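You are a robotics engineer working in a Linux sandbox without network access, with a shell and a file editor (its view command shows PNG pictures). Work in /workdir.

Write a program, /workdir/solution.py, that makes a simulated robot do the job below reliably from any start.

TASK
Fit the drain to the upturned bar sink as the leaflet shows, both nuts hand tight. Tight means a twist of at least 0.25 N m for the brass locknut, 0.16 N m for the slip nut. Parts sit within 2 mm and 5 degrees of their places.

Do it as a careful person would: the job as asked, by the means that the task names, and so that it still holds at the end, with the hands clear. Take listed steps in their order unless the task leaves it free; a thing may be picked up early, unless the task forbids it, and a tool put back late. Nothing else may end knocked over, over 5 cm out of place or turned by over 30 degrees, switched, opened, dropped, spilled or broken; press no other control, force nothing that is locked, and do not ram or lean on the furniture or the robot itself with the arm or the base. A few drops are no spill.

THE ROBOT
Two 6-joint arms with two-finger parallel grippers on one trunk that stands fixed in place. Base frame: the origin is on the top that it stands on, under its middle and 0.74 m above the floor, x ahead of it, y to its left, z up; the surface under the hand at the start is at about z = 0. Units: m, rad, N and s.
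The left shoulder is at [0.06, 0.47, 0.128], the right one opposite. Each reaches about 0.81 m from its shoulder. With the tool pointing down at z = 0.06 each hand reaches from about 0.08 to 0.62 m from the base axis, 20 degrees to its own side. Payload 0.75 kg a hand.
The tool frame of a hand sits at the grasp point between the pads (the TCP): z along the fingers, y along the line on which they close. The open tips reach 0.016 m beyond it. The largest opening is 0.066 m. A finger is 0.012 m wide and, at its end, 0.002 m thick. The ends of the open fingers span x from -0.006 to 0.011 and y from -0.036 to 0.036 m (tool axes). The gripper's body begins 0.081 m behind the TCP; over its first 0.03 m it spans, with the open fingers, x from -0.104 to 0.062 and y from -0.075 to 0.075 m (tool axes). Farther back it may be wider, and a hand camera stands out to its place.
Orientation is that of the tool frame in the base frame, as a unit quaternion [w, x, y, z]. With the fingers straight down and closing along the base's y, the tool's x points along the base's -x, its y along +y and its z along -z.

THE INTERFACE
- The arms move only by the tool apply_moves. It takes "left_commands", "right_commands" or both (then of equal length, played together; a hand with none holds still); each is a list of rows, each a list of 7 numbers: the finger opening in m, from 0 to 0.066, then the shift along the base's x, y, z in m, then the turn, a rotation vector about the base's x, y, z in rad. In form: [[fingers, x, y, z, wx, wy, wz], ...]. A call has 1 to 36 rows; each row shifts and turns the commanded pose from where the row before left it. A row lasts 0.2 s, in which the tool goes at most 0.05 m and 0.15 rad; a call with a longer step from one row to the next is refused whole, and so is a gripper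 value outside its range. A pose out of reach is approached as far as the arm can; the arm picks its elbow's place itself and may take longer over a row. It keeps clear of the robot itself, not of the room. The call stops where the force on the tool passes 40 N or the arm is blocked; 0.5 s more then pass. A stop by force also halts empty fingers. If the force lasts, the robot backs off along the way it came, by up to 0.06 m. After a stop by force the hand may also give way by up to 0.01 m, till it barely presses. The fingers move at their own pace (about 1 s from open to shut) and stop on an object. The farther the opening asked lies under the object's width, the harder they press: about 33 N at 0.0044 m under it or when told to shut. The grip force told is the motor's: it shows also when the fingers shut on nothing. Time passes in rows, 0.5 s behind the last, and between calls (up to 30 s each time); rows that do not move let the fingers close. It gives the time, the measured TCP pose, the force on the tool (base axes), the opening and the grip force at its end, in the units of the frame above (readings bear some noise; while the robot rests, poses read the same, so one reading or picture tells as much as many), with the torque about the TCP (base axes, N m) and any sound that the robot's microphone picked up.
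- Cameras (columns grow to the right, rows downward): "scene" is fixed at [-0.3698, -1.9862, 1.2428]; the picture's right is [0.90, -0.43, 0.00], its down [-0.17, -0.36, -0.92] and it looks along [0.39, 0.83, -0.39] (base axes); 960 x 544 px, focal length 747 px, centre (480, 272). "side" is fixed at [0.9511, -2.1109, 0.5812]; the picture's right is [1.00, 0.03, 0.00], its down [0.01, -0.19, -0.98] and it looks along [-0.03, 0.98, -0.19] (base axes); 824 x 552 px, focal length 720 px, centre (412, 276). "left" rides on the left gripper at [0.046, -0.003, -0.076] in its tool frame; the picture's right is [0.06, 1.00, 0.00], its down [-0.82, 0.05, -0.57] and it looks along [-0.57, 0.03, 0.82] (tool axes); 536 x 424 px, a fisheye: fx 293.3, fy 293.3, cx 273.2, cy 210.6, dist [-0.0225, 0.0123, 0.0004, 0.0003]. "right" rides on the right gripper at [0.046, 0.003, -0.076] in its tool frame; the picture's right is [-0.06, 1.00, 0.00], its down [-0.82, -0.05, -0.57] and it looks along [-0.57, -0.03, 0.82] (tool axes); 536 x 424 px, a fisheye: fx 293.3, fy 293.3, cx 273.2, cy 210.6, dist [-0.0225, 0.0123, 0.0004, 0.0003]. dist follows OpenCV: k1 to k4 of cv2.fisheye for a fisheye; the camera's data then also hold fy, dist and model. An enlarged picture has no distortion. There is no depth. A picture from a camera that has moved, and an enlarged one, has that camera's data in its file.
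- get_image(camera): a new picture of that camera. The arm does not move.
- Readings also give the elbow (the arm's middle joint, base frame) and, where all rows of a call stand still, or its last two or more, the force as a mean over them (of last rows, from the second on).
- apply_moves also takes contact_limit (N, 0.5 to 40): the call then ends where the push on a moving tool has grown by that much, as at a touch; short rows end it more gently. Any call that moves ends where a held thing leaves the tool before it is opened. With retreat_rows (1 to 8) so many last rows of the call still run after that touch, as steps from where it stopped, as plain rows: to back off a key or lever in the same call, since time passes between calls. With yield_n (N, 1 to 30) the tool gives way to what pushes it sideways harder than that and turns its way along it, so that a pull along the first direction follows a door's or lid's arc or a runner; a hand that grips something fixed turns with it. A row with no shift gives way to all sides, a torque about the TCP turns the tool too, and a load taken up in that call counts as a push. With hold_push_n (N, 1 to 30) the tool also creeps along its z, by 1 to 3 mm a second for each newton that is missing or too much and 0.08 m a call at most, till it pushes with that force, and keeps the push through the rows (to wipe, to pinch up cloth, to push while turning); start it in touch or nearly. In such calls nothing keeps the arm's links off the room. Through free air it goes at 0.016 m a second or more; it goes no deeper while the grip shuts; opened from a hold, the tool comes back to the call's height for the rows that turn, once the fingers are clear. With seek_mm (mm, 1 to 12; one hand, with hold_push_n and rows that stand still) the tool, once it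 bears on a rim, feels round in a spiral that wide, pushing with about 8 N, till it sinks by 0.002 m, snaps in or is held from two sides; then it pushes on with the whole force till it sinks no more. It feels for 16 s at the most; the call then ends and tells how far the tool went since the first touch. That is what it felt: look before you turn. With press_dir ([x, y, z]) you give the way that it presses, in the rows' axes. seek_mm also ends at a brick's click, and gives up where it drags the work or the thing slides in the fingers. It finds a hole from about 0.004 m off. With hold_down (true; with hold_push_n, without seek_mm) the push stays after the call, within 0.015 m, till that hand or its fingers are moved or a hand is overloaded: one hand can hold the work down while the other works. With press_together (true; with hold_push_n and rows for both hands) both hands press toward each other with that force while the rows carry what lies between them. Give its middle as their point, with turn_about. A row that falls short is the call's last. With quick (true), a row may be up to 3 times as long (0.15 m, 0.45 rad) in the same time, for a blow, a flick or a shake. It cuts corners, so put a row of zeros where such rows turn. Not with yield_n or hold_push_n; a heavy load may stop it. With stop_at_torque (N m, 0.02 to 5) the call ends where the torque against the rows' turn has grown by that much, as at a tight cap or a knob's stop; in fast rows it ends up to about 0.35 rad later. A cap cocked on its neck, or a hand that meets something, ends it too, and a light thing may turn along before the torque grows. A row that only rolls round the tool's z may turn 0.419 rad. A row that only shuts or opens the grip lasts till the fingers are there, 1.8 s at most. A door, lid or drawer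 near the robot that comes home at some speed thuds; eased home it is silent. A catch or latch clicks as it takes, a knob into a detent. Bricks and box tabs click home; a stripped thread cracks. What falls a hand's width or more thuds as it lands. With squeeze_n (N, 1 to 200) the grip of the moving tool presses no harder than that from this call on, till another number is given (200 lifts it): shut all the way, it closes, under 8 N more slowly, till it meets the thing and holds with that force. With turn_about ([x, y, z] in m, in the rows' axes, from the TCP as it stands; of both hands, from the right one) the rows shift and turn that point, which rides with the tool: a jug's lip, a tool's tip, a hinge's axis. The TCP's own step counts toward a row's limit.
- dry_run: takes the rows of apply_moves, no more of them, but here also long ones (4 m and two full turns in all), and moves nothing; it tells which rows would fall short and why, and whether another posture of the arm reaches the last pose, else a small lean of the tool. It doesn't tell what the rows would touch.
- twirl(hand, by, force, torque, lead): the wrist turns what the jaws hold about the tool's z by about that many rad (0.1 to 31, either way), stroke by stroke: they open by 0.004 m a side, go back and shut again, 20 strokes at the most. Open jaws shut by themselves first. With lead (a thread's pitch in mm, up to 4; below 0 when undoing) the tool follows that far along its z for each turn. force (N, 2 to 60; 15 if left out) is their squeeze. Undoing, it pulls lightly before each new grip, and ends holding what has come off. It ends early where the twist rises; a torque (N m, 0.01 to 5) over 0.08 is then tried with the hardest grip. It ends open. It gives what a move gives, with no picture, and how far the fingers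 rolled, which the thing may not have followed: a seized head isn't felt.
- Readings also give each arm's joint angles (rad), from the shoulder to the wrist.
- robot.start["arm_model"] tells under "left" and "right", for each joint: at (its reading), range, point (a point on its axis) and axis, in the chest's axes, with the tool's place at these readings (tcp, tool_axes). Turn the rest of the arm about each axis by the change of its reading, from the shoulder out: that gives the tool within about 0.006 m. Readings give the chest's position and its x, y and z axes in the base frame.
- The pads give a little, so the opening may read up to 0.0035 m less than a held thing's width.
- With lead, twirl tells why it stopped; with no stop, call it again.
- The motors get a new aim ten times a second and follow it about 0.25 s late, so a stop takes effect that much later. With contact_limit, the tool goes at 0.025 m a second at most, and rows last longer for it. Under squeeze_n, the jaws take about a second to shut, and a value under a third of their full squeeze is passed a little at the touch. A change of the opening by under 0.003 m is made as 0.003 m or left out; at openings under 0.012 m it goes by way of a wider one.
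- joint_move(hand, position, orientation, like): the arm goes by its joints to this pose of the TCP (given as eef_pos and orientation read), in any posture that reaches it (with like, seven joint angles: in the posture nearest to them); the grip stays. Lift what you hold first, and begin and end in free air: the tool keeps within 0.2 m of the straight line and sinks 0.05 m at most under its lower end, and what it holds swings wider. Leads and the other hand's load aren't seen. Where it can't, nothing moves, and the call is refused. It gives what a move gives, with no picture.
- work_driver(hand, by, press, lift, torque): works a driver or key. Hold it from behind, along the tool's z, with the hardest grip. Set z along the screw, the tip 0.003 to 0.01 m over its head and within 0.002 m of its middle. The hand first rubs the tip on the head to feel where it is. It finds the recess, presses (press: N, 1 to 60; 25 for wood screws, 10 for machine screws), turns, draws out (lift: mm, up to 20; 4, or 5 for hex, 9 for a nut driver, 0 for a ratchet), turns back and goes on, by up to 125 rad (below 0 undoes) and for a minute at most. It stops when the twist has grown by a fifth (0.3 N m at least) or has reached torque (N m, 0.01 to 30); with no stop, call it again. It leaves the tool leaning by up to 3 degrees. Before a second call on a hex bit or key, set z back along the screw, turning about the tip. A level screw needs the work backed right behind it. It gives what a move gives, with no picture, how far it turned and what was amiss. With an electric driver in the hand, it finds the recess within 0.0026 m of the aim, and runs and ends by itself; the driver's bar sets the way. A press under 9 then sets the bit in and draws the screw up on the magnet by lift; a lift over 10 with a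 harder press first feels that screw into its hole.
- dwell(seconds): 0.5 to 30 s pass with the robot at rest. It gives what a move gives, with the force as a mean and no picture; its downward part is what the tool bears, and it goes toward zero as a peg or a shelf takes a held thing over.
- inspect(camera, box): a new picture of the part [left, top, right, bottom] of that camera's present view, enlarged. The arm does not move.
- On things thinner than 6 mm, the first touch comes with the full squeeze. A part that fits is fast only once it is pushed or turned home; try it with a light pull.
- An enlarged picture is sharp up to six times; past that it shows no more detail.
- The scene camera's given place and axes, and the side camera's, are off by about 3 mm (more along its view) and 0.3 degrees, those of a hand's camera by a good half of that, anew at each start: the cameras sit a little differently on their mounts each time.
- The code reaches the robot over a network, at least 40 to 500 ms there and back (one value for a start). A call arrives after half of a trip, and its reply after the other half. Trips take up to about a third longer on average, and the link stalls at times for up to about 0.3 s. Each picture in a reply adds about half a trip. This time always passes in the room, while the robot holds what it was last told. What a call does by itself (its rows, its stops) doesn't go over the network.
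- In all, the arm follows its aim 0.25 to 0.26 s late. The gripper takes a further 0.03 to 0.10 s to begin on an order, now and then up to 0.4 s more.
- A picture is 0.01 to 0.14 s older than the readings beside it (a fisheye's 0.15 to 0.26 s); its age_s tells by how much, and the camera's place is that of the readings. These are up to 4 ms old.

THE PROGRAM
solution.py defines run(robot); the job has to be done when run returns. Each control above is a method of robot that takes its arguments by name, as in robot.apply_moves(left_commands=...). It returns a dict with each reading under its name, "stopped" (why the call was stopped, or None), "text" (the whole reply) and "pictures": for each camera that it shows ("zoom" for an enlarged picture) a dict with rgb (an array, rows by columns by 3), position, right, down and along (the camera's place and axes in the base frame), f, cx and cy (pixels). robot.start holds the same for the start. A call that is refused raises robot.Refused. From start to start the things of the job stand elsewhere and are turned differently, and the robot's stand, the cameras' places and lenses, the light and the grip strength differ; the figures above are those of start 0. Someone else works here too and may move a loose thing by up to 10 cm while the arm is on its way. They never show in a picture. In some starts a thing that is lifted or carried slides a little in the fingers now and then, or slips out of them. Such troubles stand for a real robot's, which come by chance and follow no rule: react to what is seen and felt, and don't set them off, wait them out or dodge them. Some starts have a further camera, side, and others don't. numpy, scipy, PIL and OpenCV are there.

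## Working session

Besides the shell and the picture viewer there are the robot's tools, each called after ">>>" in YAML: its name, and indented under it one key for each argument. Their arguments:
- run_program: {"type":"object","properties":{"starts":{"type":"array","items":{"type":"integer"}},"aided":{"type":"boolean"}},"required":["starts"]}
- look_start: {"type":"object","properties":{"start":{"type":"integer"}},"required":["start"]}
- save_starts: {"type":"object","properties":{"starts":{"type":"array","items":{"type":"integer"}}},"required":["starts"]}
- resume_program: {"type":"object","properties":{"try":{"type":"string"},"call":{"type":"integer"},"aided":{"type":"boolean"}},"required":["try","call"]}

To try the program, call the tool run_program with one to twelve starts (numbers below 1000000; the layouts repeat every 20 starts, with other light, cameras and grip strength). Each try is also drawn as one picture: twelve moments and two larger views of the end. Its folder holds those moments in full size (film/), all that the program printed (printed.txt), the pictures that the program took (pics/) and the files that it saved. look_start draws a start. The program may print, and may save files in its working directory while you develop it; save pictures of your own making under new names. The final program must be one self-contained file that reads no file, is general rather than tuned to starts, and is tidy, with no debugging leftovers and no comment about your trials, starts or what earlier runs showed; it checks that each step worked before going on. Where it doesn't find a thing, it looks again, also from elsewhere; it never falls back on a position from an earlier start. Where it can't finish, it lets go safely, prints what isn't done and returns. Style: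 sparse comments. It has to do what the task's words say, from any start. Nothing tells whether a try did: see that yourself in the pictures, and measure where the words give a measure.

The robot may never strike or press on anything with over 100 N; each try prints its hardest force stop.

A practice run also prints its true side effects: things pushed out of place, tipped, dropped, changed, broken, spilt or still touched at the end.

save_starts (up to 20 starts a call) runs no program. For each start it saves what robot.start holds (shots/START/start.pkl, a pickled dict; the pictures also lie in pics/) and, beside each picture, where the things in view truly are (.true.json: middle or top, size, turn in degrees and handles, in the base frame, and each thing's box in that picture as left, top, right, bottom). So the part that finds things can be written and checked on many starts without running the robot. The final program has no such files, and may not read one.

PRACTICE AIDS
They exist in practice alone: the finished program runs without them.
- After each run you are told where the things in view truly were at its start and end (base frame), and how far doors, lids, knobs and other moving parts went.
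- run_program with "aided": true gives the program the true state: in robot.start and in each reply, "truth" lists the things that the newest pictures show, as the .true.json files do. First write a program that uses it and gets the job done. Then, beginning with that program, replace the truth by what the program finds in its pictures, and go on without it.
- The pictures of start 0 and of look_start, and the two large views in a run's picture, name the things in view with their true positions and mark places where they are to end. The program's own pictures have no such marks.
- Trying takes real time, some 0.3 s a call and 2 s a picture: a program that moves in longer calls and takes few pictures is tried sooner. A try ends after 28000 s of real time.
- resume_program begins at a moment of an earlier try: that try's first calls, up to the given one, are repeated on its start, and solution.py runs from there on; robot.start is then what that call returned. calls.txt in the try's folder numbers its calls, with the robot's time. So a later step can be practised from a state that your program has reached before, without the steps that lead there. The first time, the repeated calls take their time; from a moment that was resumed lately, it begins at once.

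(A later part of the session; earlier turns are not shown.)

```bash
cd /workdir; sed -n 1120,1700p solution.py
```

```text
            if 0.15 + cost + first[0] < best[0]:
                self.pick(part, *first[1:])
                self.set_down(spot)
                best = self.plan(part, part.pose, self.goal(part), (self.left, self.right))
        if best[1] is None:
            raise Failed(f"the {part.name} is out of reach")
        self.pick(part, *best[1:])

    def stand_up(self, part):
        """Stands the fallen tailpiece on the board; where the hand has no room for that, it lays it there first."""
        spots = self.free_spots(part)
        goals = [(0.0, T) for T in spots[::4]]
        for T, by in product(spots[::2], (0.0, 0.9, -0.9)):
            R = turn(UP * (self.right.bearing(T[:3, 3]) + by)) @ turn([0, -np.pi / 2, 0])
            T = frame(R, [*T[:2, 3], self.board[2, 3] + 0.018] + R[:, 2] * 0.054)
            P = apply(T, np.linspace(0, part.shape.foot, 6)[:, None] * UP)
            if self.room.distance(P, [part.name, "board", "table"]).min() > 0.025 and apart(T, part.pose) > 0.03:
                goals.append((1.5 + 0.3 * abs(by), T))
        best, goal = (np.inf,), None
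        for extra, T in goals:
            if extra < best[0]:
                cost, *way = self.plan(part, part.pose, T, (self.left, self.right))
                if extra + cost < best[0]:
                    best, goal = (extra + cost, *way), T
        if best[0] > 5:
            self.mark(part, None)
            raise Lost(f"there is no room to take the {part.name} where it lies")
        self.pick(part, *best[1:])
        self.set_down(goal)

    def sight(self, part, across=0.003):
        T, support = self.refit(part, part.zoom(self.hand, part.pose), part.pose, across, 0.003)
        if support < 0.32:
            self.mark(part, None)
            raise Failed(f"the {part.name} is not where it was")
        self.mark(part, T)
        return T

    def descend(self, goal, axis, touch=9.0):
        """Down to a pose in short steps, or until the tool bears on something."""
        hand = self.hand
        free = min(hand.force[2], 6.0)
        for _ in range(12):
            left = (hand.pose[:3, 3] - goal[:3, 3]) @ axis
            if left < 0.0008 or hand.force[2] > free + touch:
                break
            hand.line(shifted(goal, axis * max(0, left - max(0.004, left / 3))), step=0.003)

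    def pick(self, part, hand, hold, yaw):
        self.use(hand).fingers(part.opening)
        T = part.pose
        self.travel(grip(raised(T, part.dip + 0.03), hold, yaw))
        self.mark(part, fit(hand.look(), [part.shape], T, spread(0.006, 0.004, 0.02), self.around(part))[0])
        for height in (part.dip + 0.015, part.dip + 0.005, part.dip / 2)[:3 if part.dip > 0.02 else 2]:
            hand.line(grip(raised(self.sight(part), height), hold, yaw), step=0.006)
        T = self.sight(part, 0.002)
        self.descend(grip(T, hold, yaw), upward(T))
        T = self.sight(part, 0.002)
        off, up = twist(hand.pose, grip(T, hold, yaw))[:3], upward(T)
        down = off @ up < -0.0015 and hand.force[2] < 10
        if down or np.linalg.norm(np.cross(off, up)) > 0.002:
            hand.nudge(off if down else off - up * (off @ up), hold[:3, 3])
        hand.fingers(0.0, part.squeeze)
        if abs(hand.width - part.width) > 0.004:
            hand.fingers(part.opening)
            self.mark(part, None)
            raise Failed(f"the fingers missed the {part.name}")
        self.held, self.hold = part, hold_of(hand.pose, T)
        self.mark(part, None)
        hand.line(shifted(hand.pose, up * 0.035), step=0.008)
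        self.see_held()
        if (hand.pose @ self.hold)[2, 3] < T[2, 3] + 0.02:
            self.withdraw()

    def see_held(self, view=None, others=()):
        """Where the part sits in the fingers now."""
        part, hand = self.held, self.hand
        if hand.width < part.width * 0.4:
            raise Failed(f"the {part.name} has slipped out")
        loose = spread(0.001, 0.001, 0.02) if view else spread(0.002, 0.003, 0.05)
        view = view or part.zoom(hand, hand.pose @ self.hold)
        guess = hand.pose @ self.hold
        T, support = fit(view, [part.shape], guess, loose, others)
        if support < 0.55:
            loose = spread(0.003, part.dip / 4 + 0.002, 0.15)
            for slid in np.arange(0, part.inset, 0.02):
                U, share = fit(view, [part.shape], lifted(guess, -slid), loose, others)
                if share > support + 0.05:
                    T, support = U, share
        if support < 0.33:
            raise Failed(f"the {part.name} is not to be seen in the fingers")
        self.hold = hold_of(hand.pose, T)

    def let_go(self):
        part, hand = self.held, self.hand
        self.mark(part, hand.pose @ self.hold)
        self.held = None
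        hand.fingers(0.016 if part.wall else part.opening)
        self.withdraw()

    def set_down(self, spot):
        yaw = self.stance(self.hand, spot, self.hold, 0.03, self.held)[1]
        self.travel(grip(raised(spot, 0.03), self.hold, yaw))
        with suppress(Failed):
            self.see_held()
        self.hand.line(grip(raised(spot, 0.012), self.hold, yaw), step=0.005)
        self.descend(grip(spot, self.hold, yaw), UP, 6.0)
        self.let_go()

    def lead(self):
        """The point that goes first, in the tool's frame."""
        return apply(self.hold, self.held.lead) if self.held else 0.016 * UP

    def fit_tube(self, view, T, loose):
        return fit(view, [TAILPIECE], T, loose, self.around(self.tailpiece))

    def compare(self):
        """The leading point in the frame of what it goes onto, both from one picture."""
        hand = self.hand
        if self.held is self.slip_nut:
            view = hand.look(apply(hand.pose @ self.hold, -0.02 * UP), 0.05)
            self.see_held(view, [(TAILPIECE, self.target)])
            self.target, support = self.fit_tube(view, self.target, spread(0.002, 0.002, 0.015))
            if apart(self.target, self.tailpiece.pose) > 0.009:
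                raise Failed("the tailpiece gives way")
        else:
            view = hand.look(apply(self.target, -0.01 * UP), 0.06 if self.held else 0.075)
            if self.held:
                self.see_held(view, [(SHANK, self.target)])
            self.target, support = self.fit_sink(view, self.target, spread(0.002, 0.0012, 0.01, 0.012))
        E = inverse(self.target) @ hand.pose
        if support < 0.3:
            raise Failed("the drain is not to be seen")
        return apply(E, self.lead())

    def nudge(self, by):
        self.hand.nudge(self.target[:3, :3] @ by, self.lead())
        return self.compare()

    def lower(self, aim, tolerance, play=0.0025):
        """Guides the leading point down to a place in the target's frame; it sinks only while it is near that line."""
        at, stuck = self.compare(), 0
        for _ in range(20):
            off = aim - at
            aside = np.hypot(*off[:2])
            if aside < tolerance and -0.0012 < off[2] < 0.004:
                return at
            if aside > 0.015 or stuck == 3:
                break
            if off[2] < 0.004:
                off[2] = np.clip(0.8 * off[2], -0.006, 0) if aside < play else 0
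            last, at = at, self.nudge(off * min(1, 0.007 / np.linalg.norm(off)))
            if off[2] < -0.0025:
                stuck = stuck + 1 if at[2] > last[2] - 0.0007 else 0
        raise Failed(f"the {self.hand.name} hand does not get down to its place")

    def skew(self):
        return angle((self.hand.pose @ self.hold)[:3, 2], self.target[:3, 2])

    def insert(self, lead_in, depth):
        """Into a close fit: the part is tipped, its low edge goes in first, and that draws the rest to the middle."""
        for _ in range(5):
            at = self.lower(0.0022 * lead_in + 0.003 * UP, 0.0008, 0.002)
            at = self.nudge(-0.0008 * lead_in - 0.0015 * UP - at)
            for _ in range(8):
                if at[2] < 0.001 - depth or self.skew() > 0.22:
                    break
                down = min(0.003 if at[2] > -0.004 else 0.005, depth + at[2])
                last, at = at, self.nudge(np.r_[-0.5 * at[:2], -down])
                if at[2] > last[2] - 0.0005:
                    break
            if at[2] + 0.0165 * self.skew() < -0.0018:
                return
            self.nudge(0.0022 * lead_in + 0.007 * UP - at)
            if self.skew() > 0.18:
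                break
        raise Failed(f"the {self.held.name} does not go in")

    def fitting_stance(self, part):
        return self.stance(self.hand, self.goal(part), self.hold, 0.04)

    def put(self, part):
        hand, goal, yaw = self.hand, self.goal(part), self.fitting_stance(part)[1]
        side = turn(UP * yaw)[:, 1]
        tipped = turn(np.cross(UP, side) * part.tip)

        def over(target, height):
            R = tipped @ target[:3, :3]
            return grip(frame(R, apply(target, UP * height) - R @ part.lead), self.hold, yaw)

        self.travel(over(lifted(goal, part.lead[2]), 0.04))
        self.see_held()
        if part is self.slip_nut:
            self.target = self.fit_tube(hand.look(), self.tailpiece.pose, spread(0.004, 0.003, 0.03))[0]
            self.mark(self.tailpiece, self.target)
        else:
            self.target = self.find_sink()
        self.compare()
        hand.line(over(self.target, 0.028 if part is self.slip_nut else 0.02), step=0.004)
        side = side @ self.target[:3, :3]
        if part is self.gasket:
            tips = apply(inverse(self.hold), grid((-2.3, 8.3), [0], [16]))[:, 2].min()
            self.lower(0.0005 * side + UP * max(0.002, 0.004 + part.shape.foot - tips), 0.0007)
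        elif part is self.tailpiece:
            self.insert(-side, 0.007)
        elif part is self.slip_nut:
            self.insert(side, 0.014)
        else:
            self.lower(-0.013 * UP, 0.0007)
        self.let_go()
        self.mark(part, None)


class Job(Handling):
    """The steps of the leaflet."""

    def postures(self, part):
        """The ways in which a part may come to rest on the drain, in groups that one picture shows."""
        def cocked(height, by, aside=0.0):
            return [frame(turn(way * by), height * UP + aside * np.cross(way, UP)) for way in circle(6)]

        flat = [upright(height * UP) for height in part.rests]
        if part in (self.gasket, self.washer):
            return [flat + cocked(-0.027, 0.37) + cocked(-0.008, 0.5, 0.003)]
        return [flat, [upright(0.103 * UP)] + cocked(0.098, 0.37)] if part is self.slip_nut else [flat]

    def on_drain(self, part, guesses):
        """How a part sits on the drain, in the sink's frame; None if it isn't seen there."""
        S = self.find_sink()
        view = self.hand.look(apply(S @ guesses[0], UP * part.shape.foot / 2), max(0.055, -0.65 * part.shape.foot))
        if guesses[0][2, 3] + part.shape.foot < 0.01:
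            S = self.fit_sink(view, S, spread(0.001, 0.001, 0.005, 0.005))[0]
        others = [(SHANK, S)] + [(other.shape, lifted(S, height)) for other, height in self.stack.items()]
        flat, cocked = spread(0.001, 0.003, 0.04), spread(0.0015, 0.003, 0.1)
        fits = [fit(view, [part.shape], S @ E, cocked if tilt(E) else flat, others) for E in guesses]
        T, support = max(fits, key=lambda found: found[1])
        E, shows = inverse(S) @ T, part.stands_out(view, T, others)
        score = (support + shows) / 2 if part is self.tailpiece else support + 0.3 * shows
        return E if score > 0.52 and np.hypot(*E[:2, 3]) < 0.009 else None

    def settle(self, part):
        """Checks whether a part is on the drain, and helps it down where it has caught."""
        self.use(self.left if part.seat else self.hand).fingers(OPEN)
        for guesses, yaw in product(self.postures(part), (0.0, 0.9, -0.9)):
            middle = max(0, guesses[0][2, 3] + part.shape.foot / 2)
            lean = 0.7 if self.tailpiece in self.stack and middle < 0.02 else 0.55
            self.face(apply(self.sink, UP * middle), 0.11, yaw, lean)
            E = self.on_drain(part, guesses)
            if E is not None:
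                break
        else:
            return False
        if part in (self.gasket, self.washer) and E[2, 3] > -0.013:
            self.unhook(E)
        elif part in (self.gasket, self.washer) and (tilt(E) > 0.1 or E[2, 3] > part.rests[0] + 0.004):
            self.unhang(E)
        elif part is self.slip_nut and E[2, 3] > 0.05:
            self.mark(part, self.sink @ E)
        else:
            self.stack[part] = E[2, 3] if part.seat else part.rests[0]
            self.mark_sink(self.sink)
            self.misses = 0
        return True

    def come_over(self, yaw, opening, height):
        """The left hand upright over the drain, its fingertips on either side of it at a height."""
        hand = self.use(self.left)
        hand.fingers(opening)
        self.travel(hand.nearest(frame(pointing(yaw), apply(self.sink, 0.045 * UP)))[0])
        self.target = self.find_sink()
        for tips in (0.012, height):
            R = swing(UP, self.target[:3, 2]) @ pointing(yaw)
            hand.line(frame(R, apply(self.target, (tips + 0.016) * UP)), step=0.004)
            self.compare()

    def across(self, E):
        """The way to the high side of a cocked ring, and the yaw that sets the fingers on that line."""
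        high, facing = -unit(E[:3, 2] * [1, 1, 0]), self.left.bearing(self.sink[:3, 3])
        way = self.sink[:3, :3] @ high
        return high, facing + (np.arctan2(way[1], way[0]) - facing) % np.pi - np.pi / 2

    def unhook(self, E):
        """Spreads the fingertips inside a ring that has caught on the shank's top, pushing it over the rim."""
        high, yaw = self.across(E)
        self.come_over(yaw, 0.016, 0.007)
        self.lower(0.002 * UP, 0.001)
        for opening in (0.03, 0.04):
            self.hand.fingers(opening)
            self.lower(0.001 * UP + 0.0005 * high, 0.001)
        self.withdraw()

    def unhang(self, E):
        """Runs a fingertip down over the high side of a ring that has cocked on the shank, drawing it off its ledge."""
        high, yaw = self.across(E)
        self.come_over(yaw, 0.051, -0.003)
        at = self.lower(-0.01 * UP - 0.0008 * high, 0.0007)
        for _ in range(12):
            if at[2] > -0.032 and self.hand.force[2] < 16:
                aside = high * np.interp(at[2], [-0.019, -0.014], [0.0016, -0.0008])
                at = self.nudge(np.r_[0.8 * (aside - at)[:2], -0.003])
        self.withdraw()

    def see_nut(self, part):
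        """Sights the drain and a nut on it, and keeps how far down the nut has come."""
        view = self.hand.look(apply(self.target, UP * (self.stack[part] - 0.01)), 0.075)
        S, support = self.fit_sink(view, self.target, spread(0.002, 0.0015, 0.012, 0.015))
        others = [(SHANK, S)] + [(other.shape, lifted(S, z)) for other, z in self.stack.items() if other is not part]
        T, share = fit(view, [part.shape], lifted(S, self.stack[part] - 0.0005), spread(0.0007, 0.002, 0.01), others)
        E = inverse(S) @ T
        if min(support, share) < 0.3:
            raise Failed(f"the {part.name} is not to be seen on the drain")
        self.target, self.stack[part] = S, E[2, 3]
        return T[:3, 3]

    def clasp(self, part, squeeze):
        self.hand.fingers(0.0, squeeze)
        if abs(self.hand.width - part.width) > 0.005:
            raise Failed(f"the fingers missed the {part.name}")

    def twist_felt(self, part):
        """The steady torque with which a nut resists being screwed down."""
        self.hand.rows(np.zeros((3, 6)))
        if abs(self.hand.width - part.width) > 0.005:
            raise Failed(f"the fingers have slid off the {part.name}")
        return self.hand.torque[2]

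    def tighten_locknut(self):
        """Rolls the locknut down from above, slowly enough to feel it meet its seat."""
        part, hand = self.locknut, self.left
        self.come_over(hand.bearing(self.sink[:3, 3]), OPEN, self.stack[part] + 0.006)
        for _ in range(12):
            hand.roll(hand.q[5] - 2.8)
            self.see_nut(part)
            self.lower(UP * (self.stack[part] - 0.008), 0.0012)
            self.clasp(part, 30)
            with suppress(Stopped):
                for _ in range(3):
                    if self.twist_felt(part) < 0.25:
                        hand.roll(1.7, 0.05, stop_at_torque=0.3)
            if hand.reply["stopped"] or self.twist_felt(part) > 0.2:
                for _ in range(7):
                    if self.twist_felt(part) > 0.5:
                        return
                    hand.roll(0.025)
            hand.fingers(OPEN)
            self.lower(UP * (self.stack[part] - 0.008), 0.002)
        raise Failed("the locknut does not get tight")

    def tighten_slip_nut(self):
        """Swings the leaning hand round the tube. Swings with open fingers first learn the way and the idle torque."""
        part, hand = self.slip_nut, self.use(self.left)
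        hold, facing = part.hold(part.lean), hand.bearing(self.sink[:3, 3])
        hand.fingers(OPEN)
        self.travel(lifted(grip(part.pose, hold, facing), -0.08))
        self.target = self.find_sink()
        for back in (0.04, 0.015, 0.0):
            hand.line(lifted(grip(lifted(self.target, self.stack[part]), hold, facing), -back), step=0.005)
            nut = self.see_nut(part)
        yaws = np.r_[np.linspace(-0.7, 1.4, 4), np.linspace(1.05, -1.4, 8)]
        places, idle = np.tile(nut, (12, 1)), np.zeros(12)

        def go(*stops, further=0.0):
            hand.line(*[grip(upright(places[k]), hold, facing + yaws[k] - further) for k in stops], blind=True)

        def miss():
            return self.see_nut(part) - apply(hand.pose, hold[:3, 3])

        for first in (2, 0, 0):
            worst = 0.0
            for k in range(first, 12):
                go(k)
                idle[k], off = hand.torque[2], miss()
                places[k:] += off
                worst = max(worst, np.linalg.norm(off) * (k > 3))
            if worst < 0.002:
                break
        for _ in range(24):
            go(0, 1, 2, 3)
            for _ in range(4):
                off = miss()
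                if np.linalg.norm(off * [1, 1, 0.6]) < 0.0013:
                    break
                places += off
                go(2, 3)
            self.clasp(part, 13)
            for k in range(4, 12):
                go(k)
                if hand.torque[2] - idle[k] > 0.18 and self.stack[part] < part.seat + 0.004:
                    self.clasp(part, 28)
                    for further in np.arange(1, 7) * 0.03:
                        if self.twist_felt(part) - idle[k] > 0.4:
                            return
                        go(k, further=further)
                    break
            hand.fingers(OPEN)
        raise Failed("the slip nut does not get tight")

    def tighten(self, part):
        if part is self.locknut:
            self.tighten_locknut()
        else:
            self.tighten_slip_nut()
        self.hand.fingers(OPEN)
        self.see_nut(part)
        self.withdraw()
        if abs(self.stack[part] - part.seat) > 0.0035:
            raise Failed(f"the {part.name} is tight, but not at its seat")
        self.tight.append(part)

    def undone(self):
        return [part for part in self.parts if part not in self.stack or part.seat and part not in self.tight]

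    def step(self, part):
        if self.held and (self.held is not part or self.misses >= 2 or self.fitting_stance(part)[0] > 2):
            self.put_back()
        elif self.held:
            self.put(part)
        elif part in self.stack:
            self.tighten(part)
        elif part.pose is not None and lies(part.pose):
            self.stand_up(part)
        elif part.pose is not None:
            self.fetch(part)
        elif not self.unchecked(part) or not self.settle(part):
            self.search(part)

    def put_back(self):
        spots = [T for T in self.free_spots(self.held) if self.stance(self.hand, T, self.hold, 0.03, self.held)[0] < 2]
        if not spots:
            raise Failed(f"there is no place to put the {self.held.name} down")
        self.set_down(spots[0])
        self.misses = 0

    def recover(self, part):
        """Gets the hand clear after a failed step, and drops what is no longer sure."""
        hand = self.hand
        if self.held and hand.width < 0.4 * self.held.width:
            self.held.last, self.held = hand.pose[:3, 3], None
        self.misses += self.held is not None
        if not self.held and hand.opening == 0:
            hand.fingers(OPEN)
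        doubted = [part]
        if part is self.slip_nut and self.misses != 1 and apart(hand.pose, self.sink) < 0.06:
            doubted.append(self.tailpiece)
        for other in doubted:
            if self.stack.pop(other, None) is not None:
                self.mark(other, None)
        if hand.pose[2, 3] < 0.3:
            self.withdraw()

    def work(self):
        patience = dict.fromkeys(self.parts, 36)
        while self.undone() and patience[self.undone()[0]] > 0:
            part = self.undone()[0]
            patience[part] -= 1
            try:
                if self.board is None:
                    self.prepare()
                self.step(part)
            except Failed as reason:
                print(f"Trying again: {reason}.")
                patience[part] -= 10 * isinstance(reason, Lost)
                with suppress(Failed):
                    self.recover(part)

    def finish(self):
        for step in (self.put_back, self.let_go):
            if self.held:
                with suppress(Failed):
                    step()
        with suppress(Failed):
            self.park()
        for part in self.undone():
            print(f"Not done: the {part.name} is not {'tight' if part in self.stack else 'fitted'}.")


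def run(robot):
    job = Job(robot)
    job.work()
    job.finish()
```

```bash
cd /workdir; cat dev/build.sh; cat dev/d_log.py; grep -n "note(" dev/m_fit.py; ls runs | tail -40
```

```text
#!/bin/bash
# build.sh EXP [RUN SNAP] : modules + dev logging + experiment -> solution.py
cd /workdir/dev; cat $(for m in m_arm m_see m_find m_hand m_room m_job m_fit m_top; do [ -f $m.py ] && echo $m.py; done) d_log.py $1.py > ../solution.py
if [ -n "$2" ]; then echo "SNAP = '$(cat ../runs/$2/snap_$3.txt)'" >> ../solution.py; cut -d' ' -f1 ../runs/$2/snap_$3.txt; fi
python3 -m py_compile ../solution.py


import pickle, time
np.set_printoptions(precision=1, suppress=True, linewidth=250)
LOG, TRUTH, TEXT, STATE = [], {}, [], dict(calls=0, t=0)
def truth_of(reply):
    return {t['name'].split()[-1]: t for t in reply.get('truth', [])}
def note(*a):
    TEXT.append(f"[{STATE['calls']} L{len(LOG)} {STATE['t']:.0f}s] " + ' '.join(f'{x:.2f}' if isinstance(x, float) else str(x) for x in a))
class Spy:
    def __init__(self, robot):
        self.robot, self.start, self.Refused = robot, robot.start, robot.Refused
        TRUTH.update(truth_of(robot.start))
        for h in ('left', 'right'):
            if h not in self.start['pictures']:
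                r = robot.get_image(camera=h); self.start['pictures'][h] = r['pictures'][h]; TRUTH.update(truth_of(r))
    def __getattr__(self, name):
        f = getattr(self.robot, name)
        def g(**k):
            r = f(**k)
            TRUTH.update(truth_of(r)); STATE['calls'] += 1; STATE['t'] = r.get('time_s', STATE['t'])
            LOG.append(('call', name, k, {a: b for a, b in r.items() if a not in ('pictures', 'truth')}))
            if r.get('stopped'): note('STOP', r['stopped'])
            return r
        return g
_fit = fit
def fit(view, shapes, guess, spread, others=(), fingers=True):
    T, s = _fit(view, shapes, guess, spread, others, fingers)
    LOG.append(('fit', [(type(x).__name__, vars(x)) for x in shapes], guess, list(spread), [(vars(x), P) for x, P in others], T, s, view.n))
    return T, s
_view = View.__init__
def _init(self, picture, tool, mount, width):
    _view(self, picture, tool, mount, width)
    self.n = len(LOG)
    p = dict(picture); p['rgb'] = cv2.imencode('.jpg', picture['rgb'], [cv2.IMWRITE_JPEG_QUALITY, 97, cv2.IMWRITE_JPEG_SAMPLING_FACTOR, cv2.IMWRITE_JPEG_SAMPLING_FACTOR_444])[1]
    LOG.append(('view', p, tool.copy(), mount.copy(), width, dict(TRUTH)))
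View.__init__ = _init
def deg(R): return np.degrees(turn_of(R))
def tr(name):
    t = TRUTH.get(name.split()[-1]); return t and (t['centre'], t['foot_top_z'], t['tilt'])
def err(part, T):
    t = TRUTH.get(part.name.split()[-1])
    return t and ((apply(T, UP * part.shape.foot / 2) - t['centre']) * 1e3, t['tilt'])
def main(job):
    def run(robot):
        t0 = time.time()
        try: job(Spy(robot))
        except Failed as e: print('FAILED', e)
        finally:
            pickle.dump(LOG, open('log.pkl', 'wb')); open('trace.txt', 'w').write('\n'.join(TEXT) + '\n')
            print('real', round(time.time() - t0), 'cpu', round(time.process_time()), 'pictures', sum(e[0] == 'view' for e in LOG))
    return run
import io, base64, zlib
class _P(pickle.Pickler):
    def persistent_id(self, o):
        if isinstance(o, Spy): return 'robot'
        if isinstance(o, (type, Lathe, Flat)):
            for k, v in list(globals().items()):
                if v is o and k[0] != '_' and getattr(o, '__module__', '') == _P.__module__: return k
def snapshot(b, name):
    for h in (b.left, b.right):
        h.reply = {k: v for k, v in h.reply.items() if k not in ('pictures', 'truth', 'arm_model')}
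        h.lens.rgb = h.lens.log = None
    f = io.BytesIO(); _P(f).dump((b, dict(TRUTH)))
    open(f'snap_{name}.txt', 'w').write(f"{STATE['calls']} " + base64.b64encode(zlib.compress(f.getvalue())).decode())
    note('SNAP', name, STATE['calls'])
def restore(robot):
    class U(pickle.Unpickler):
        def persistent_load(self, k): return robot if k == 'robot' else globals()[k]
    n, data = SNAP.split()
    b, t = U(io.BytesIO(zlib.decompress(base64.b64decode(data)))).load()
    for h in (b.left, b.right): h.__dict__.setdefault('goal', h.q)
    TRUTH.update({**t, **TRUTH}); STATE['calls'] += int(n)
    return b
52:        note("plan", part.name, best[0], best[1] and best[1].name, best[1] and np.degrees(np.arccos(-best[2][2, 2])), np.degrees(best[3]))
57:            note("relay", cost, first[0], None if spot is None else spot[:3, 3] * 1e3)
85:        note("stand up", best[0], best[1].name, np.degrees(np.arctan2(best[2][2, 0], -best[2][2, 2])), best[2][:3, 3] * 1e3, lies(goal), goal[:3, 3] * 1e3)
91:        note("  sight", support, T[:3, 3] * 1e3, np.degrees(tilt(T)), "err", err(part, T), "F", self.hand.force)
107:        note("  down", twist(hand.pose, goal)[:3] * 1e3, hand.force)
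120:        note("  off", off @ hand.pose[:3, :3] * 1e3, off * 1e3)
126:            note("  width", hand.width * 1e3)
153:        if not close: note("  held", support, hold_of(hand.pose, T)[:3, 3] * 1e3, np.degrees(np.arcsin(hold_of(hand.pose, T)[:2, 2])), hand.width * 1e3)
197:        note("  rel", apply(E, self.lead()) * 1e3, np.degrees((E @ self.hold if self.held else E)[:2, 2]), self.part_support if self.held else '', support, "H", self.lead() * 1e3, "S", self.target[:3, 3] * 1e3, deg(self.target[:3, :3])[:2], "F", hand.force)
238:            note("  IN?", self.skew(), at * 1e3)
068_start21
068_start22
068_start23
068_start24
068_start28
068_start29
068_start30
068_start34
068_start38
068_start39
068_start43
069_start100
069_start101
069_start102
069_start103
069_start104
069_start105
069_start106
069_start107
069_start108
069_start109
069_start110
069_start111
070_start104
070_start105
070_start106
070_start107
070_start108
070_start111
071_start105
072_start0
072_start2
072_start4
072_start7
073_start1
073_start10
073_start12
073_start3
073_start5
073_start9
```

```bash
cd /workdir; grep -c . runs/070_start107/trace.txt; grep -n -i "step\|Trying" runs/070_start107/trace.txt | head -60; grep -h "Trying" runs/069_*/printed.txt | sort | uniq -c | sort -rn
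```

```text
459
      3 Trying again: the tailpiece is not to be seen.
      2 Trying again: the tailpiece sits badly in the fingers.
      2 Trying again: the slip nut sits badly in the fingers.
      2 Trying again: the slip nut is not where it was.
      2 Trying again: the slip nut does not go in.
      2 Trying again: the sink was lost from view.
      2 Trying again: the locknut is not where it was.
      1 Trying again: the tailpiece does not go in.
      1 Trying again: the slip nut is not to be seen in the fingers.
      1 Trying again: the right hand does not get down to its place.
      1 Trying again: the right arm was stopped in row 8 (right hand): the held thing left the tool; the commanded pose is now the measured one.
```

```bash
cd /workdir; cat dev/full.py; grep -n "SNAP\|FAIL\|IN?" runs/070_start107/trace.txt; ls runs/070_start107; cat runs/070_start107/printed.txt
```

```text
def job(robot):
    b = restore(robot) if 'SNAP' in globals() else Job(robot)
    b.work(); b.finish()
    note('END', [tr(p.name) for p in b.parts], tr('sink'))
run = main(job)
31:[43 L103 60s] SNAP prep 43
43:[64 L145 100s] SNAP gask_over 64
48:[71 L164 107s] SNAP gask_down 71
81:[121 L292 166s] SNAP gask_on 121
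93:[143 L343 203s] SNAP wash_over 143
109:[172 L419 232s] SNAP wash_down 172
112:[179 L446 239s] SNAP wash_on 179
124:[202 L490 276s] SNAP lock_over 202
134:[219 L534 294s] SNAP lock_down 219
137:[226 L550 302s] SNAP lock_on 226
185:[316 L696 522s] SNAP lock_tight 316
198:[343 L746 562s] SNAP tail_over 343
209:[362 L795 581s]   IN? 0.14 [-0.8  0.1 -4.2]
210:[362 L795 581s] SNAP tail_down 362
213:[369 L809 589s] SNAP tail_on 369
233:[416 L887 667s] SNAP slip_over 416
242:[431 L926 683s]   IN? 0.12 [-2.7 -0.3 -0.4]
248:[440 L950 693s]   IN? 0.11 [-3.1 -0.7 -1. ]
257:[455 L990 708s]   IN? 0.31 [-2.   4.   0.2]
259:[457 L995 711s] FAILED the slip nut does not go in
262:[463 L1008 720s] SNAP slip_over 463
279:[496 L1092 752s] FAILED the tailpiece gives way
283:[514 L1117 788s] SNAP tail_on 514
294:[536 L1158 823s] SNAP slip_over 536
311:[567 L1241 855s]   IN? 0.17 [  0.2  -2.4 -14.4]
312:[567 L1241 855s] SNAP slip_down 567
315:[574 L1256 865s] SNAP slip_on 574
458:[805 L1671 1288s] SNAP slip_tight 805
calls.txt
film
film.png
log.pkl
pics
printed.txt
snap_gask_down.txt
snap_gask_on.txt
snap_gask_over.txt
snap_lock_down.txt
snap_lock_on.txt
snap_lock_over.txt
snap_lock_tight.txt
snap_prep.txt
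snap_slip_down.txt
snap_slip_on.txt
snap_slip_over.txt
snap_slip_tight.txt
snap_tail_down.txt
snap_tail_on.txt
snap_tail_over.txt
snap_wash_down.txt
snap_wash_on.txt
snap_wash_over.txt
solution.py
trace.txt
Trying again: the slip nut does not go in.
Trying again: the tailpiece gives way.
real 1781 cpu 48 pictures 314
```

```bash
cd /workdir; sed -n 208,316p runs/070_start107/trace.txt | cut -c1-230; cat dev/sv.py
```

```text
[362 L795 581s]   rel [-0.8  0.1 -4.2] [5.  6.4] 0.64 0.64 H [39.1  0.4 51. ] S [304.5 136.9 150. ] [-0.1  0.4] F [ 2.6 -4.2  7.8]
[362 L795 581s]   IN? 0.14 [-0.8  0.1 -4.2]
[362 L795 581s] SNAP tail_down 362
[368 L805 589s] sink 0.70 [302.8 138.5 152. ] [-0.   0.2 -0.7]
[369 L809 589s]   on drain tailpiece 0.61 0.99 [ 1.4 -1.9 98.8] [ 0.4 -0.8] [61.4] ([0.301, 0.141, 0.197], [0.143, 0.251], 0)
[369 L809 589s] SNAP tail_on 369
[369 L809 589s] plan slip nut 2.15 right 51.57 -52.41
[369 L809 589s] relay 0.13 0.18 [295.8 -52.9  30.3]
[374 L818 600s]   sight 0.79 [ 368.3 -218.7   26.2] 21.18 err (array([-0.9, -3.4, -0.3]), 22) F [ 0.6 -0.5  2.6]
[376 L822 603s]   sight 0.76 [ 368.1 -218.7   26.2] 21.08 err (array([-1.1, -3.4, -0.3]), 22) F [ 1.9 -1.6  5.3]
[378 L826 605s]   sight 0.76 [ 368.  -219.    26.2] 21.16 err (array([-1.1, -3.8, -0.3]), 22) F [1.3 0.2 3.8]
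[382 L830 612s]   down [-0.3 -1.1 -0.6] [-0.3 -1.1  3.4]
[383 L833 612s]   sight 0.73 [ 368.1 -219.4   26.8] 20.98 err (array([-1. , -4.1,  0.3]), 22) F [-0.3 -1.1  3.4]
[383 L833 612s]   off [ 0.8 -0.3 -0.4] [-0.1 -1.  -0. ]
[386 L838 616s]   held 0.75 [ 3.2 -0.1  0.4] [-5.4  0.4] 50.20
[391 L843 626s]   down [0.1 1.4 0.3] [1.4 4.8 8.8]
[398 L854 642s]   sight 0.73 [295.6 -56.   31.1] 0.36 err (array([ 0.6, -4. , -0. ]), 0) F [-4.7  9.8 -0.2]
[400 L858 644s]   sight 0.76 [295.9 -55.9  31. ] 0.44 err (array([ 0.9, -3.9, -0.2]), 0) F [-5.4 10.6 -0.7]
[402 L862 646s]   sight 0.76 [296.  -55.8  30.9] 0.42 err (array([ 0.9, -3.8, -0.3]), 0) F [ 1.  -1.8  3.6]
[407 L867 654s]   down [-0.9 -0.1  1.5] [-1.8  6.9  0.9]
[408 L870 654s]   sight 0.75 [295.8 -56.   31.1] 0.52 err (array([ 0.7, -3.9, -0. ]), 0) F [-1.8  6.9  0.9]
[408 L870 654s]   off [-0.6  0.3 -1.6] [ 0.5 -0.3  1.6]
[411 L875 658s]   held 0.68 [ 1.2  0.4 -0.6] [-5. -0.] 49.90
[413 L879 664s]   held 0.64 [ 1.1  0.3 -0.7] [-5.5 -0.1] 49.90
[415 L886 664s]   rel [ 0.3 -1.4 39.3] [2.9 7.2] 0.64 0.47 H [1.3 0.4 2.1] S [303.1 139.6 254.2] [3.1 2.3] F [ 5.1 -7.5  4.6]
[416 L887 667s] SNAP slip_over 416
[417 L891 667s]   rel [-1.7  1.9 30.1] [5.1 4.2] 0.67 0.53 H [1.4 0.4 2.1] S [303.5 140.1 254.4] [2.8 2.6] F [-2.9  4.1 -3.2]
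[419 L896 669s]   rel [ 3.2  0.9 30.3] [4.8 4.8] 0.67 0.50 H [1.3 0.4 2.2] S [302.8 139.8 254.3] [3.  1.8] F [ 1.7 -0.2  1.2]
[421 L901 672s]   rel [ 2.4  1.2 23.6] [6.  4.2] 0.68 0.61 H [1.4 0.4 2.1] S [301.7 140.  255.6] [3.  1.5] F [ 0.9 -1.4  4.6]
[423 L906 674s]   rel [ 1.7  0.6 15.6] [6.8 3.8] 0.67 0.63 H [1.4 0.4 2.1] S [301.6 140.2 256.1] [2.9 1.4] F [ 1.8 -3.9  2.6]
[425 L911 677s]   rel [3.1 2.2 8.1] [7.7 3.4] 0.72 0.56 H [1.4 0.5 2.2] S [300.7 140.2 257. ] [3.  0.9] F [ 0.8 -2.   4.3]
[427 L916 679s]   rel [1.8 0.9 3.8] [7.9 3.3] 0.72 0.60 H [1.4 0.5 2.2] S [300.8 140.2 257.4] [2.8 1.2] F [ 2.5 -2.1  4.5]
[429 L921 681s]   rel [-2.6 -0.2 -0.2] [7.1 3.5] 0.62 0.66 H [1.6 0.5 2.1] S [303.1 140.5 254.9] [2.4 2.6] F [ 5.2 -5.5  7.8]
[431 L926 683s]   rel [-2.7 -0.3 -0.4] [6.2 3.5] 0.71 0.67 H [1.6 0.4 2.1] S [303.4 140.3 254.9] [2.5 2.8] F [ 3.6 -5.1  8.4]
[431 L926 683s]   IN? 0.12 [-2.7 -0.3 -0.4]
[433 L931 686s]   rel [3.9 2.7 3.8] [6.2 4.3] 0.72 0.62 H [1.5 0.5 2.1] S [301.9 139.8 256. ] [3.2 1.4] F [-4.5  6.4 -4.8]
[434 L935 686s]   rel [4.3 2.3 3. ] [6.5 4.3] 0.71 0.64 H [1.6 0.5 2.1] S [301.4 140.2 256.9] [3.1 1.1] F [-4.5  6.4 -4.8]
[436 L940 688s]   rel [1.8 0.6 3.2] [6.9 4. ] 0.70 0.60 H [1.6 0.5 2.1] S [301.1 140.1 257.6] [2.8 1.3] F [-3.3  4.  -4.2]
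[438 L945 691s]   rel [-3.  -0.9 -0.6] [5.8 4.2] 0.60 0.71 H [1.7 0.5 2. ] S [303.4 140.6 255.2] [2.5 2.9] F [ 2.  -3.2  3.9]
[440 L950 693s]   rel [-3.1 -0.7 -1. ] [3.4 5.4] 0.68 0.68 H [2.1 0.4 1.9] S [304.7 140.8 254.9] [2.2 3.5] F [ 2.8 -5.6 10.5]
[440 L950 693s]   IN? 0.11 [-3.1 -0.7 -1. ]
[442 L955 695s]   rel [4.4 4.5 5.2] [3.6 6. ] 0.70 0.57 H [2.  0.4 2. ] S [302.6 139.5 254.6] [3.3 1.7] F [-4.9  5.  -4.1]
[443 L959 695s]   rel [4.9 4.1 4.7] [4.  6.1] 0.70 0.58 H [2.  0.4 2. ] S [302.3 139.8 255.1] [3.4 1.4] F [-4.9  5.  -4.1]
[445 L964 698s]   rel [2.7 0.6 3.2] [4.8 6.5] 0.71 0.63 H [2.  0.4 2. ] S [301.8 139.8 256. ] [3.2 1.3] F [ 1.3 -2.3  1.4]
[447 L969 700s]   rel [2.1 0.9 1.8] [5.2 6. ] 0.70 0.61 H [2.  0.4 2. ] S [301.1 140.2 257.4] [2.9 1.2] F [-2.1  2.8 -3. ]
[449 L974 702s]   rel [-3.3 -1.1  2.3] [4.  5.4] 0.68 0.63 H [2.  0.3 2. ] S [303.4 140.6 255.3] [2.3 2.9] F [ 1.4 -3.1  3.6]
[451 L979 704s]   rel [-2.3  0.7 -0.6] [3.4 6. ] 0.68 0.62 H [2.1 0.4 1.9] S [304.1 139.7 254.1] [2.9 3.1] F [ 3.9 -3.8  7.9]
[453 L984 706s]   rel [-2.3  0.4 -1.3] [1.  8.2] 0.71 0.65 H [2.7 0.2 1.8] S [304.3 139.9 254.3] [2.8 3.1] F [ 1.3 -2.2  5.7]
[455 L990 708s]   rel [-2.   4.   0.2] [-6.5 16.1] 0.74 0.64 H [ 4.7 -0.   1.6] S [304.4 138.  249.2] [3.9 2.7] F [ 4.7 -5.7  9.8]
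[455 L990 708s]   IN? 0.31 [-2.   4.   0.2]
[457 L995 711s]   rel [2.5 1.1 3.3] [-6.6 17.8] 0.68 0.57 H [4.9 0.  1.5] S [302.8 138.8 253.3] [3.7 1.7] F [-5.7  6.  -3.7]
[457 L995 711s] FAILED the slip nut does not go in
[460 L1000 716s]   held 0.66 [ 5.5 -0.1 -1. ] [13.2 -1.9] 49.90
[462 L1007 716s]   rel [-0.4  0.2 45.7] [7.6 3.9] 0.68 0.49 H [ 4.8 -0.   1.7] S [305.  137.6 246.1] [-2.4 -5.5] F [ 0.2 -1.1  4.4]
[463 L1008 720s] SNAP slip_over 463
[464 L1012 720s]   rel [ 1.   0.2 20.2] [2.8 5.6] 0.66 0.77 H [ 4.7 -0.   1.8] S [304.5 138.3 249. ] [-2.2 -5.3] F [ 8.4 -8.3  5.5]
[466 L1017 722s]   rel [ 0.6  1.  13.4] [2.6 5.3] 0.66 0.67 H [4.8 0.  1.7] S [304.3 138.5 249.9] [-2.2 -5.3] F [ 7.5 -7.5  4.9]
[468 L1022 725s]   rel [-1.   3.7  9. ] [1.3 6.5] 0.72 0.76 H [4.8 0.  1.7] S [305.  137.9 248.2] [-0.5 -4.2] F [ 7.3 -7.8  4.9]
[470 L1027 727s]   rel [-1.2  3.7  8.9] [0.1 6.9] 0.70 0.77 H [4.8 0.  1.7] S [305.  137.9 248.6] [-0.3 -3.2] F [ 1.6 -1.2 -0.9]
[472 L1032 729s]   rel [1.9 1.7 7.8] [-0.6  7.3] 0.65 0.61 H [4.7 0.1 1.8] S [304.7 137.9 249.2] [-0.5 -2.9] F [ 0.9 -2.1 -0.8]
[474 L1037 731s]   rel [ 1.6 -0.1  5.2] [-0.5  7.4] 0.65 0.65 H [4.7 0.  1.8] S [304.3 138.2 249.8] [-0.4 -2.8] F [ 6.  -5.6  3. ]
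[476 L1042 733s]   rel [-0.5  3.6  6.4] [-1.2  7. ] 0.70 0.71 H [4.8 0.1 1.8] S [305.2 138.1 248.6] [-0.1 -2.2] F [ 0.2 -1.3 -1.8]
[478 L1047 735s]   rel [0.7 3.  4.2] [-1.1  7.5] 0.72 0.66 H [4.7 0.1 1.8] S [305.  138.  248.4] [-0.1 -2.4] F [ 4.1 -5.5  2.5]
[480 L1052 737s]   rel [-0.1  1.5  0.7] [-2.   7.8] 0.72 0.70 H [4.8 0.  1.7] S [305.7 138.2 248.8] [-0.1 -1.7] F [ 6.5 -6.4  3.1]
[482 L1057 739s]   rel [-0.2  1.4  0.4] [-2.6  7.3] 0.68 0.69 H [4.8 0.  1.8] S [306.4 139.  249.4] [-0.4 -1.3] F [ 5.8 -6.1  3.3]
[484 L1062 741s]   rel [-0.1  1.4  0.4] [-2.9  7.1] 0.69 0.70 H [4.8 0.  1.7] S [306.4 139.3 249.5] [-0.5 -0.9] F [ 5.6 -6.9  5.1]
[486 L1067 742s]   rel [-0.1  1.4  0.3] [-3.3  6.9] 0.69 0.67 H [4.8 0.  1.7] S [306.6 139.6 249.7] [-0.7 -0.7] F [ 1.3 -3.8  2.3]
[488 L1072 744s]   rel [-0.1  1.3  0.5] [-3.9  6.6] 0.72 0.67 H [4.8 0.  1.7] S [307.9 140.4 249.8] [-0.8 -0.5] F [-1.2  0.  -1.3]
[490 L1077 746s]   rel [-0.2  1.3  1. ] [-4.5  5.7] 0.73 0.67 H [4.8 0.  1.7] S [308.9 141.2 249.8] [-1.4  0.1] F [ 1.8 -3.2  1.3]
[492 L1082 748s]   rel [-0.2  1.3  1. ] [-5.3  5.4] 0.73 0.66 H [4.8 0.1 1.7] S [309.5 142.  250. ] [-1.6  0.7] F [-0.6 -0.7 -0.8]
[494 L1087 750s]   rel [0.  0.9 0.8] [-6.4  4.6] 0.71 0.54 H [4.9 0.1 1.6] S [310.2 143.3 250.4] [-1.9  1.1] F [ 0.2 -0.5  1.7]
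[496 L1092 752s] FAILED the tailpiece gives way
[506 L1102 773s]   down [-0.4  0.9 -2.7] [  3.3 -12.9  13.1]
[513 L1113 788s] sink 0.73 [302.6 138.6 151.9] [-0.1  0.  -0.7]
[514 L1117 788s]   on drain tailpiece 0.57 0.99 [ 1.8 -2.1 99.2] [ 0.5 -0.8] [56.9] ([0.302, 0.141, 0.197], [0.143, 0.251], 0)
[514 L1117 788s] SNAP tail_on 514
[514 L1117 788s] plan slip nut 0.12 left 5.73 -65.75
[518 L1125 797s]   sight 0.78 [296.9 -55.   31. ] 0.39 err (array([ 0.9, -4.9, -0.1]), 0) F [-2.3  5.7  0.5]
[520 L1129 800s]   sight 0.72 [296.7 -54.8  31. ] 0.39 err (array([ 0.7, -4.7, -0.2]), 0) F [-4.6  6.9  0.8]
[522 L1133 802s]   sight 0.74 [296.7 -54.8  31.1] 0.38 err (array([ 0.7, -4.7, -0.1]), 0) F [-4.2  8.6  0.3]
[526 L1137 808s]   down [ 1.2 -0.8  0.4] [-2.5  5.2  1.4]
[527 L1140 808s]   sight 0.74 [296.7 -55.   31. ] 0.51 err (array([ 0.7, -5. , -0.1]), 0) F [-2.5  5.2  1.4]
[527 L1140 808s]   off [-2.   1.9  0.1] [ 2.6 -1.1  0.1]
[531 L1146 814s]   held 0.68 [ 2.3  0.5 -0.4] [-5.6  0.5] 50.20
[533 L1150 820s]   held 0.65 [ 2.3  0.4 -0.2] [-6.3  0.1] 49.30
[535 L1157 820s]   rel [-6.1  0.7 43. ] [2.5 5.7] 0.65 0.51 H [2.6 0.4 2.6] S [304.5 137.3 249.9] [2.  2.9] F [ 6.7 -8.5  5.1]
[536 L1158 823s] SNAP slip_over 536
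[537 L1162 823s]   rel [ 0.3  2.2 32.2] [5.7 4.9] 0.67 0.57 H [2.6 0.5 2.6] S [304.4 137.  249.9] [2.2 2.7] F [-6.8  5.8 -5.7]
[539 L1167 826s]   rel [ 2.1  2.4 25.7] [5.7 4.7] 0.68 0.58 H [2.7 0.5 2.6] S [304.6 137.  249.9] [2.4 2.7] F [ 1.8 -1.8  3.5]
[541 L1172 828s]   rel [ 2.1  1.8 18.6] [6.  4.9] 0.69 0.60 H [2.6 0.5 2.6] S [304.8 136.5 249.1] [2.5 2.9] F [ 1.5 -1.2  4.6]
[543 L1177 831s]   rel [ 0.6  1.  11.5] [6.6 5. ] 0.70 0.56 H [2.6 0.5 2.6] S [305.  136.3 248.6] [2.6 3. ] F [ 1.8 -3.3  4. ]
[545 L1182 833s]   rel [2.6 1.9 6.5] [6.9 4.6] 0.71 0.55 H [2.6 0.6 2.7] S [304.7 136.7 250. ] [2.5 2.8] F [ 2.2 -2.1  3.8]
[547 L1187 835s]   rel [2.4 1.6 4.6] [7.1 4.5] 0.72 0.58 H [2.6 0.6 2.7] S [304.6 137.1 250.1] [2.4 2.8] F [0.3 0.  3.7]
[549 L1192 837s]   rel [1.4 0.4 0.3] [7.5 4.4] 0.69 0.55 H [2.6 0.6 2.6] S [304.8 137.1 250.2] [2.3 2.9] F [ 1.2 -2.1  2.8]
[551 L1197 839s]   rel [ 2.8  0.4 -1.8] [8.3 3.8] 0.68 0.58 H [2.6 0.5 2.7] S [303.8 138.1 251.6] [2.  2.1] F [-3.4  2.5 -0.6]
[553 L1202 841s]   rel [2.7 1.  3.4] [8.5 5.2] 0.67 0.57 H [2.6 0.5 2.7] S [303.3 138.7 253.5] [3.7 1.8] F [-5.6  6.6 -5.5]
[555 L1207 843s]   rel [1.5 0.4 3.8] [8.5 5.4] 0.69 0.60 H [2.6 0.5 2.7] S [303.1 138.6 253.2] [3.9 2. ] F [ 0.7 -2.2  1.9]
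[557 L1212 845s]   rel [2.4 1.3 0.8] [8.9 4.9] 0.72 0.63 H [2.6 0.6 2.7] S [302.9 139.  253.9] [3.7 1.7] F [ 2.3 -3.3  2.8]
[559 L1217 847s]   rel [ 1.  -0.4 -1.6] [10.3  5.1] 0.58 0.62 H [2.7 0.6 2.5] S [301.8 139.3 253. ] [3.6 1.1] F [ 2.8 -3.5  3.3]
[561 L1223 849s]   rel [ 1.2 -0.8 -4.4] [10.8  5. ] 0.54 0.64 H [2.8 0.5 2.6] S [300.8 139.7 253.9] [3.3 0.2] F [-0.8  0.9 -0.3]
[563 L1229 851s]   rel [ 0.7 -0.9 -7.6] [10.  5.] 0.51 0.57 H [2.8 0.5 2.6] S [301.4 139.2 252.8] [3.3 0.9] F [ 4.5 -4.9  7.8]
[565 L1235 853s]   rel [  0.8  -1.5 -12.6] [10.3  3.9] 0.43 0.56 H [2.8 0.4 2.4] S [300.1 141.1 253.2] [2.5 0.1] F [ 3.9 -4.2  5.7]
[567 L1241 855s]   rel [  0.2  -2.4 -14.4] [9.4 2.4] 0.39 0.55 H [2.5 0.1 2.3] S [300.7 141.7 253.5] [2.2 0.7] F [ 5.4 -5.1  8.4]
[567 L1241 855s]   IN? 0.17 [  0.2  -2.4 -14.4]
[567 L1241 855s] SNAP slip_down 567
[573 L1251 865s] sink 0.68 [302.3 138.5 151.3] [-0.1  0.2 -0.8]
[574 L1256 865s]   on drain slip nut 0.64 0.45 [ 0.6 -1.2 16.5] [-0.6 -0. ] [64. 63.] ([0.301, 0.141, 0.158], [0.148, 0.167], 0)
[574 L1256 865s] SNAP slip_on 574
[578 L1264 870s] sink 0.62 [303.1 137.4 151.5] [ 1.   0.8 -0.4]
from lib import *
# sv.py RUN a:b | n ... [w=WIDTH] : views at or just before log index n (or all within a:b), with their fits
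L=load(sys.argv[1]);V=[i for i,e in enumerate(L) if e[0]=='view'];idx=[];w=None;raw=False
for a in sys.argv[2:]:
    if a=='raw': raw=True
    elif a[:2]=='w=': w=int(a[2:])
    elif ':' in a: lo,hi=map(int,a.split(':'));idx+=[i for i in V if lo<=i<=hi]
    else: idx.append(max(i for i in V if i<=int(a)))
c=min(len(idx),4 if len(idx)<=12 else 5)
sheet([label(view_of(L,i).rgb,str(i)) if raw else show_view(L,i) for i in idx],c,w or min(450,1500//c))
```

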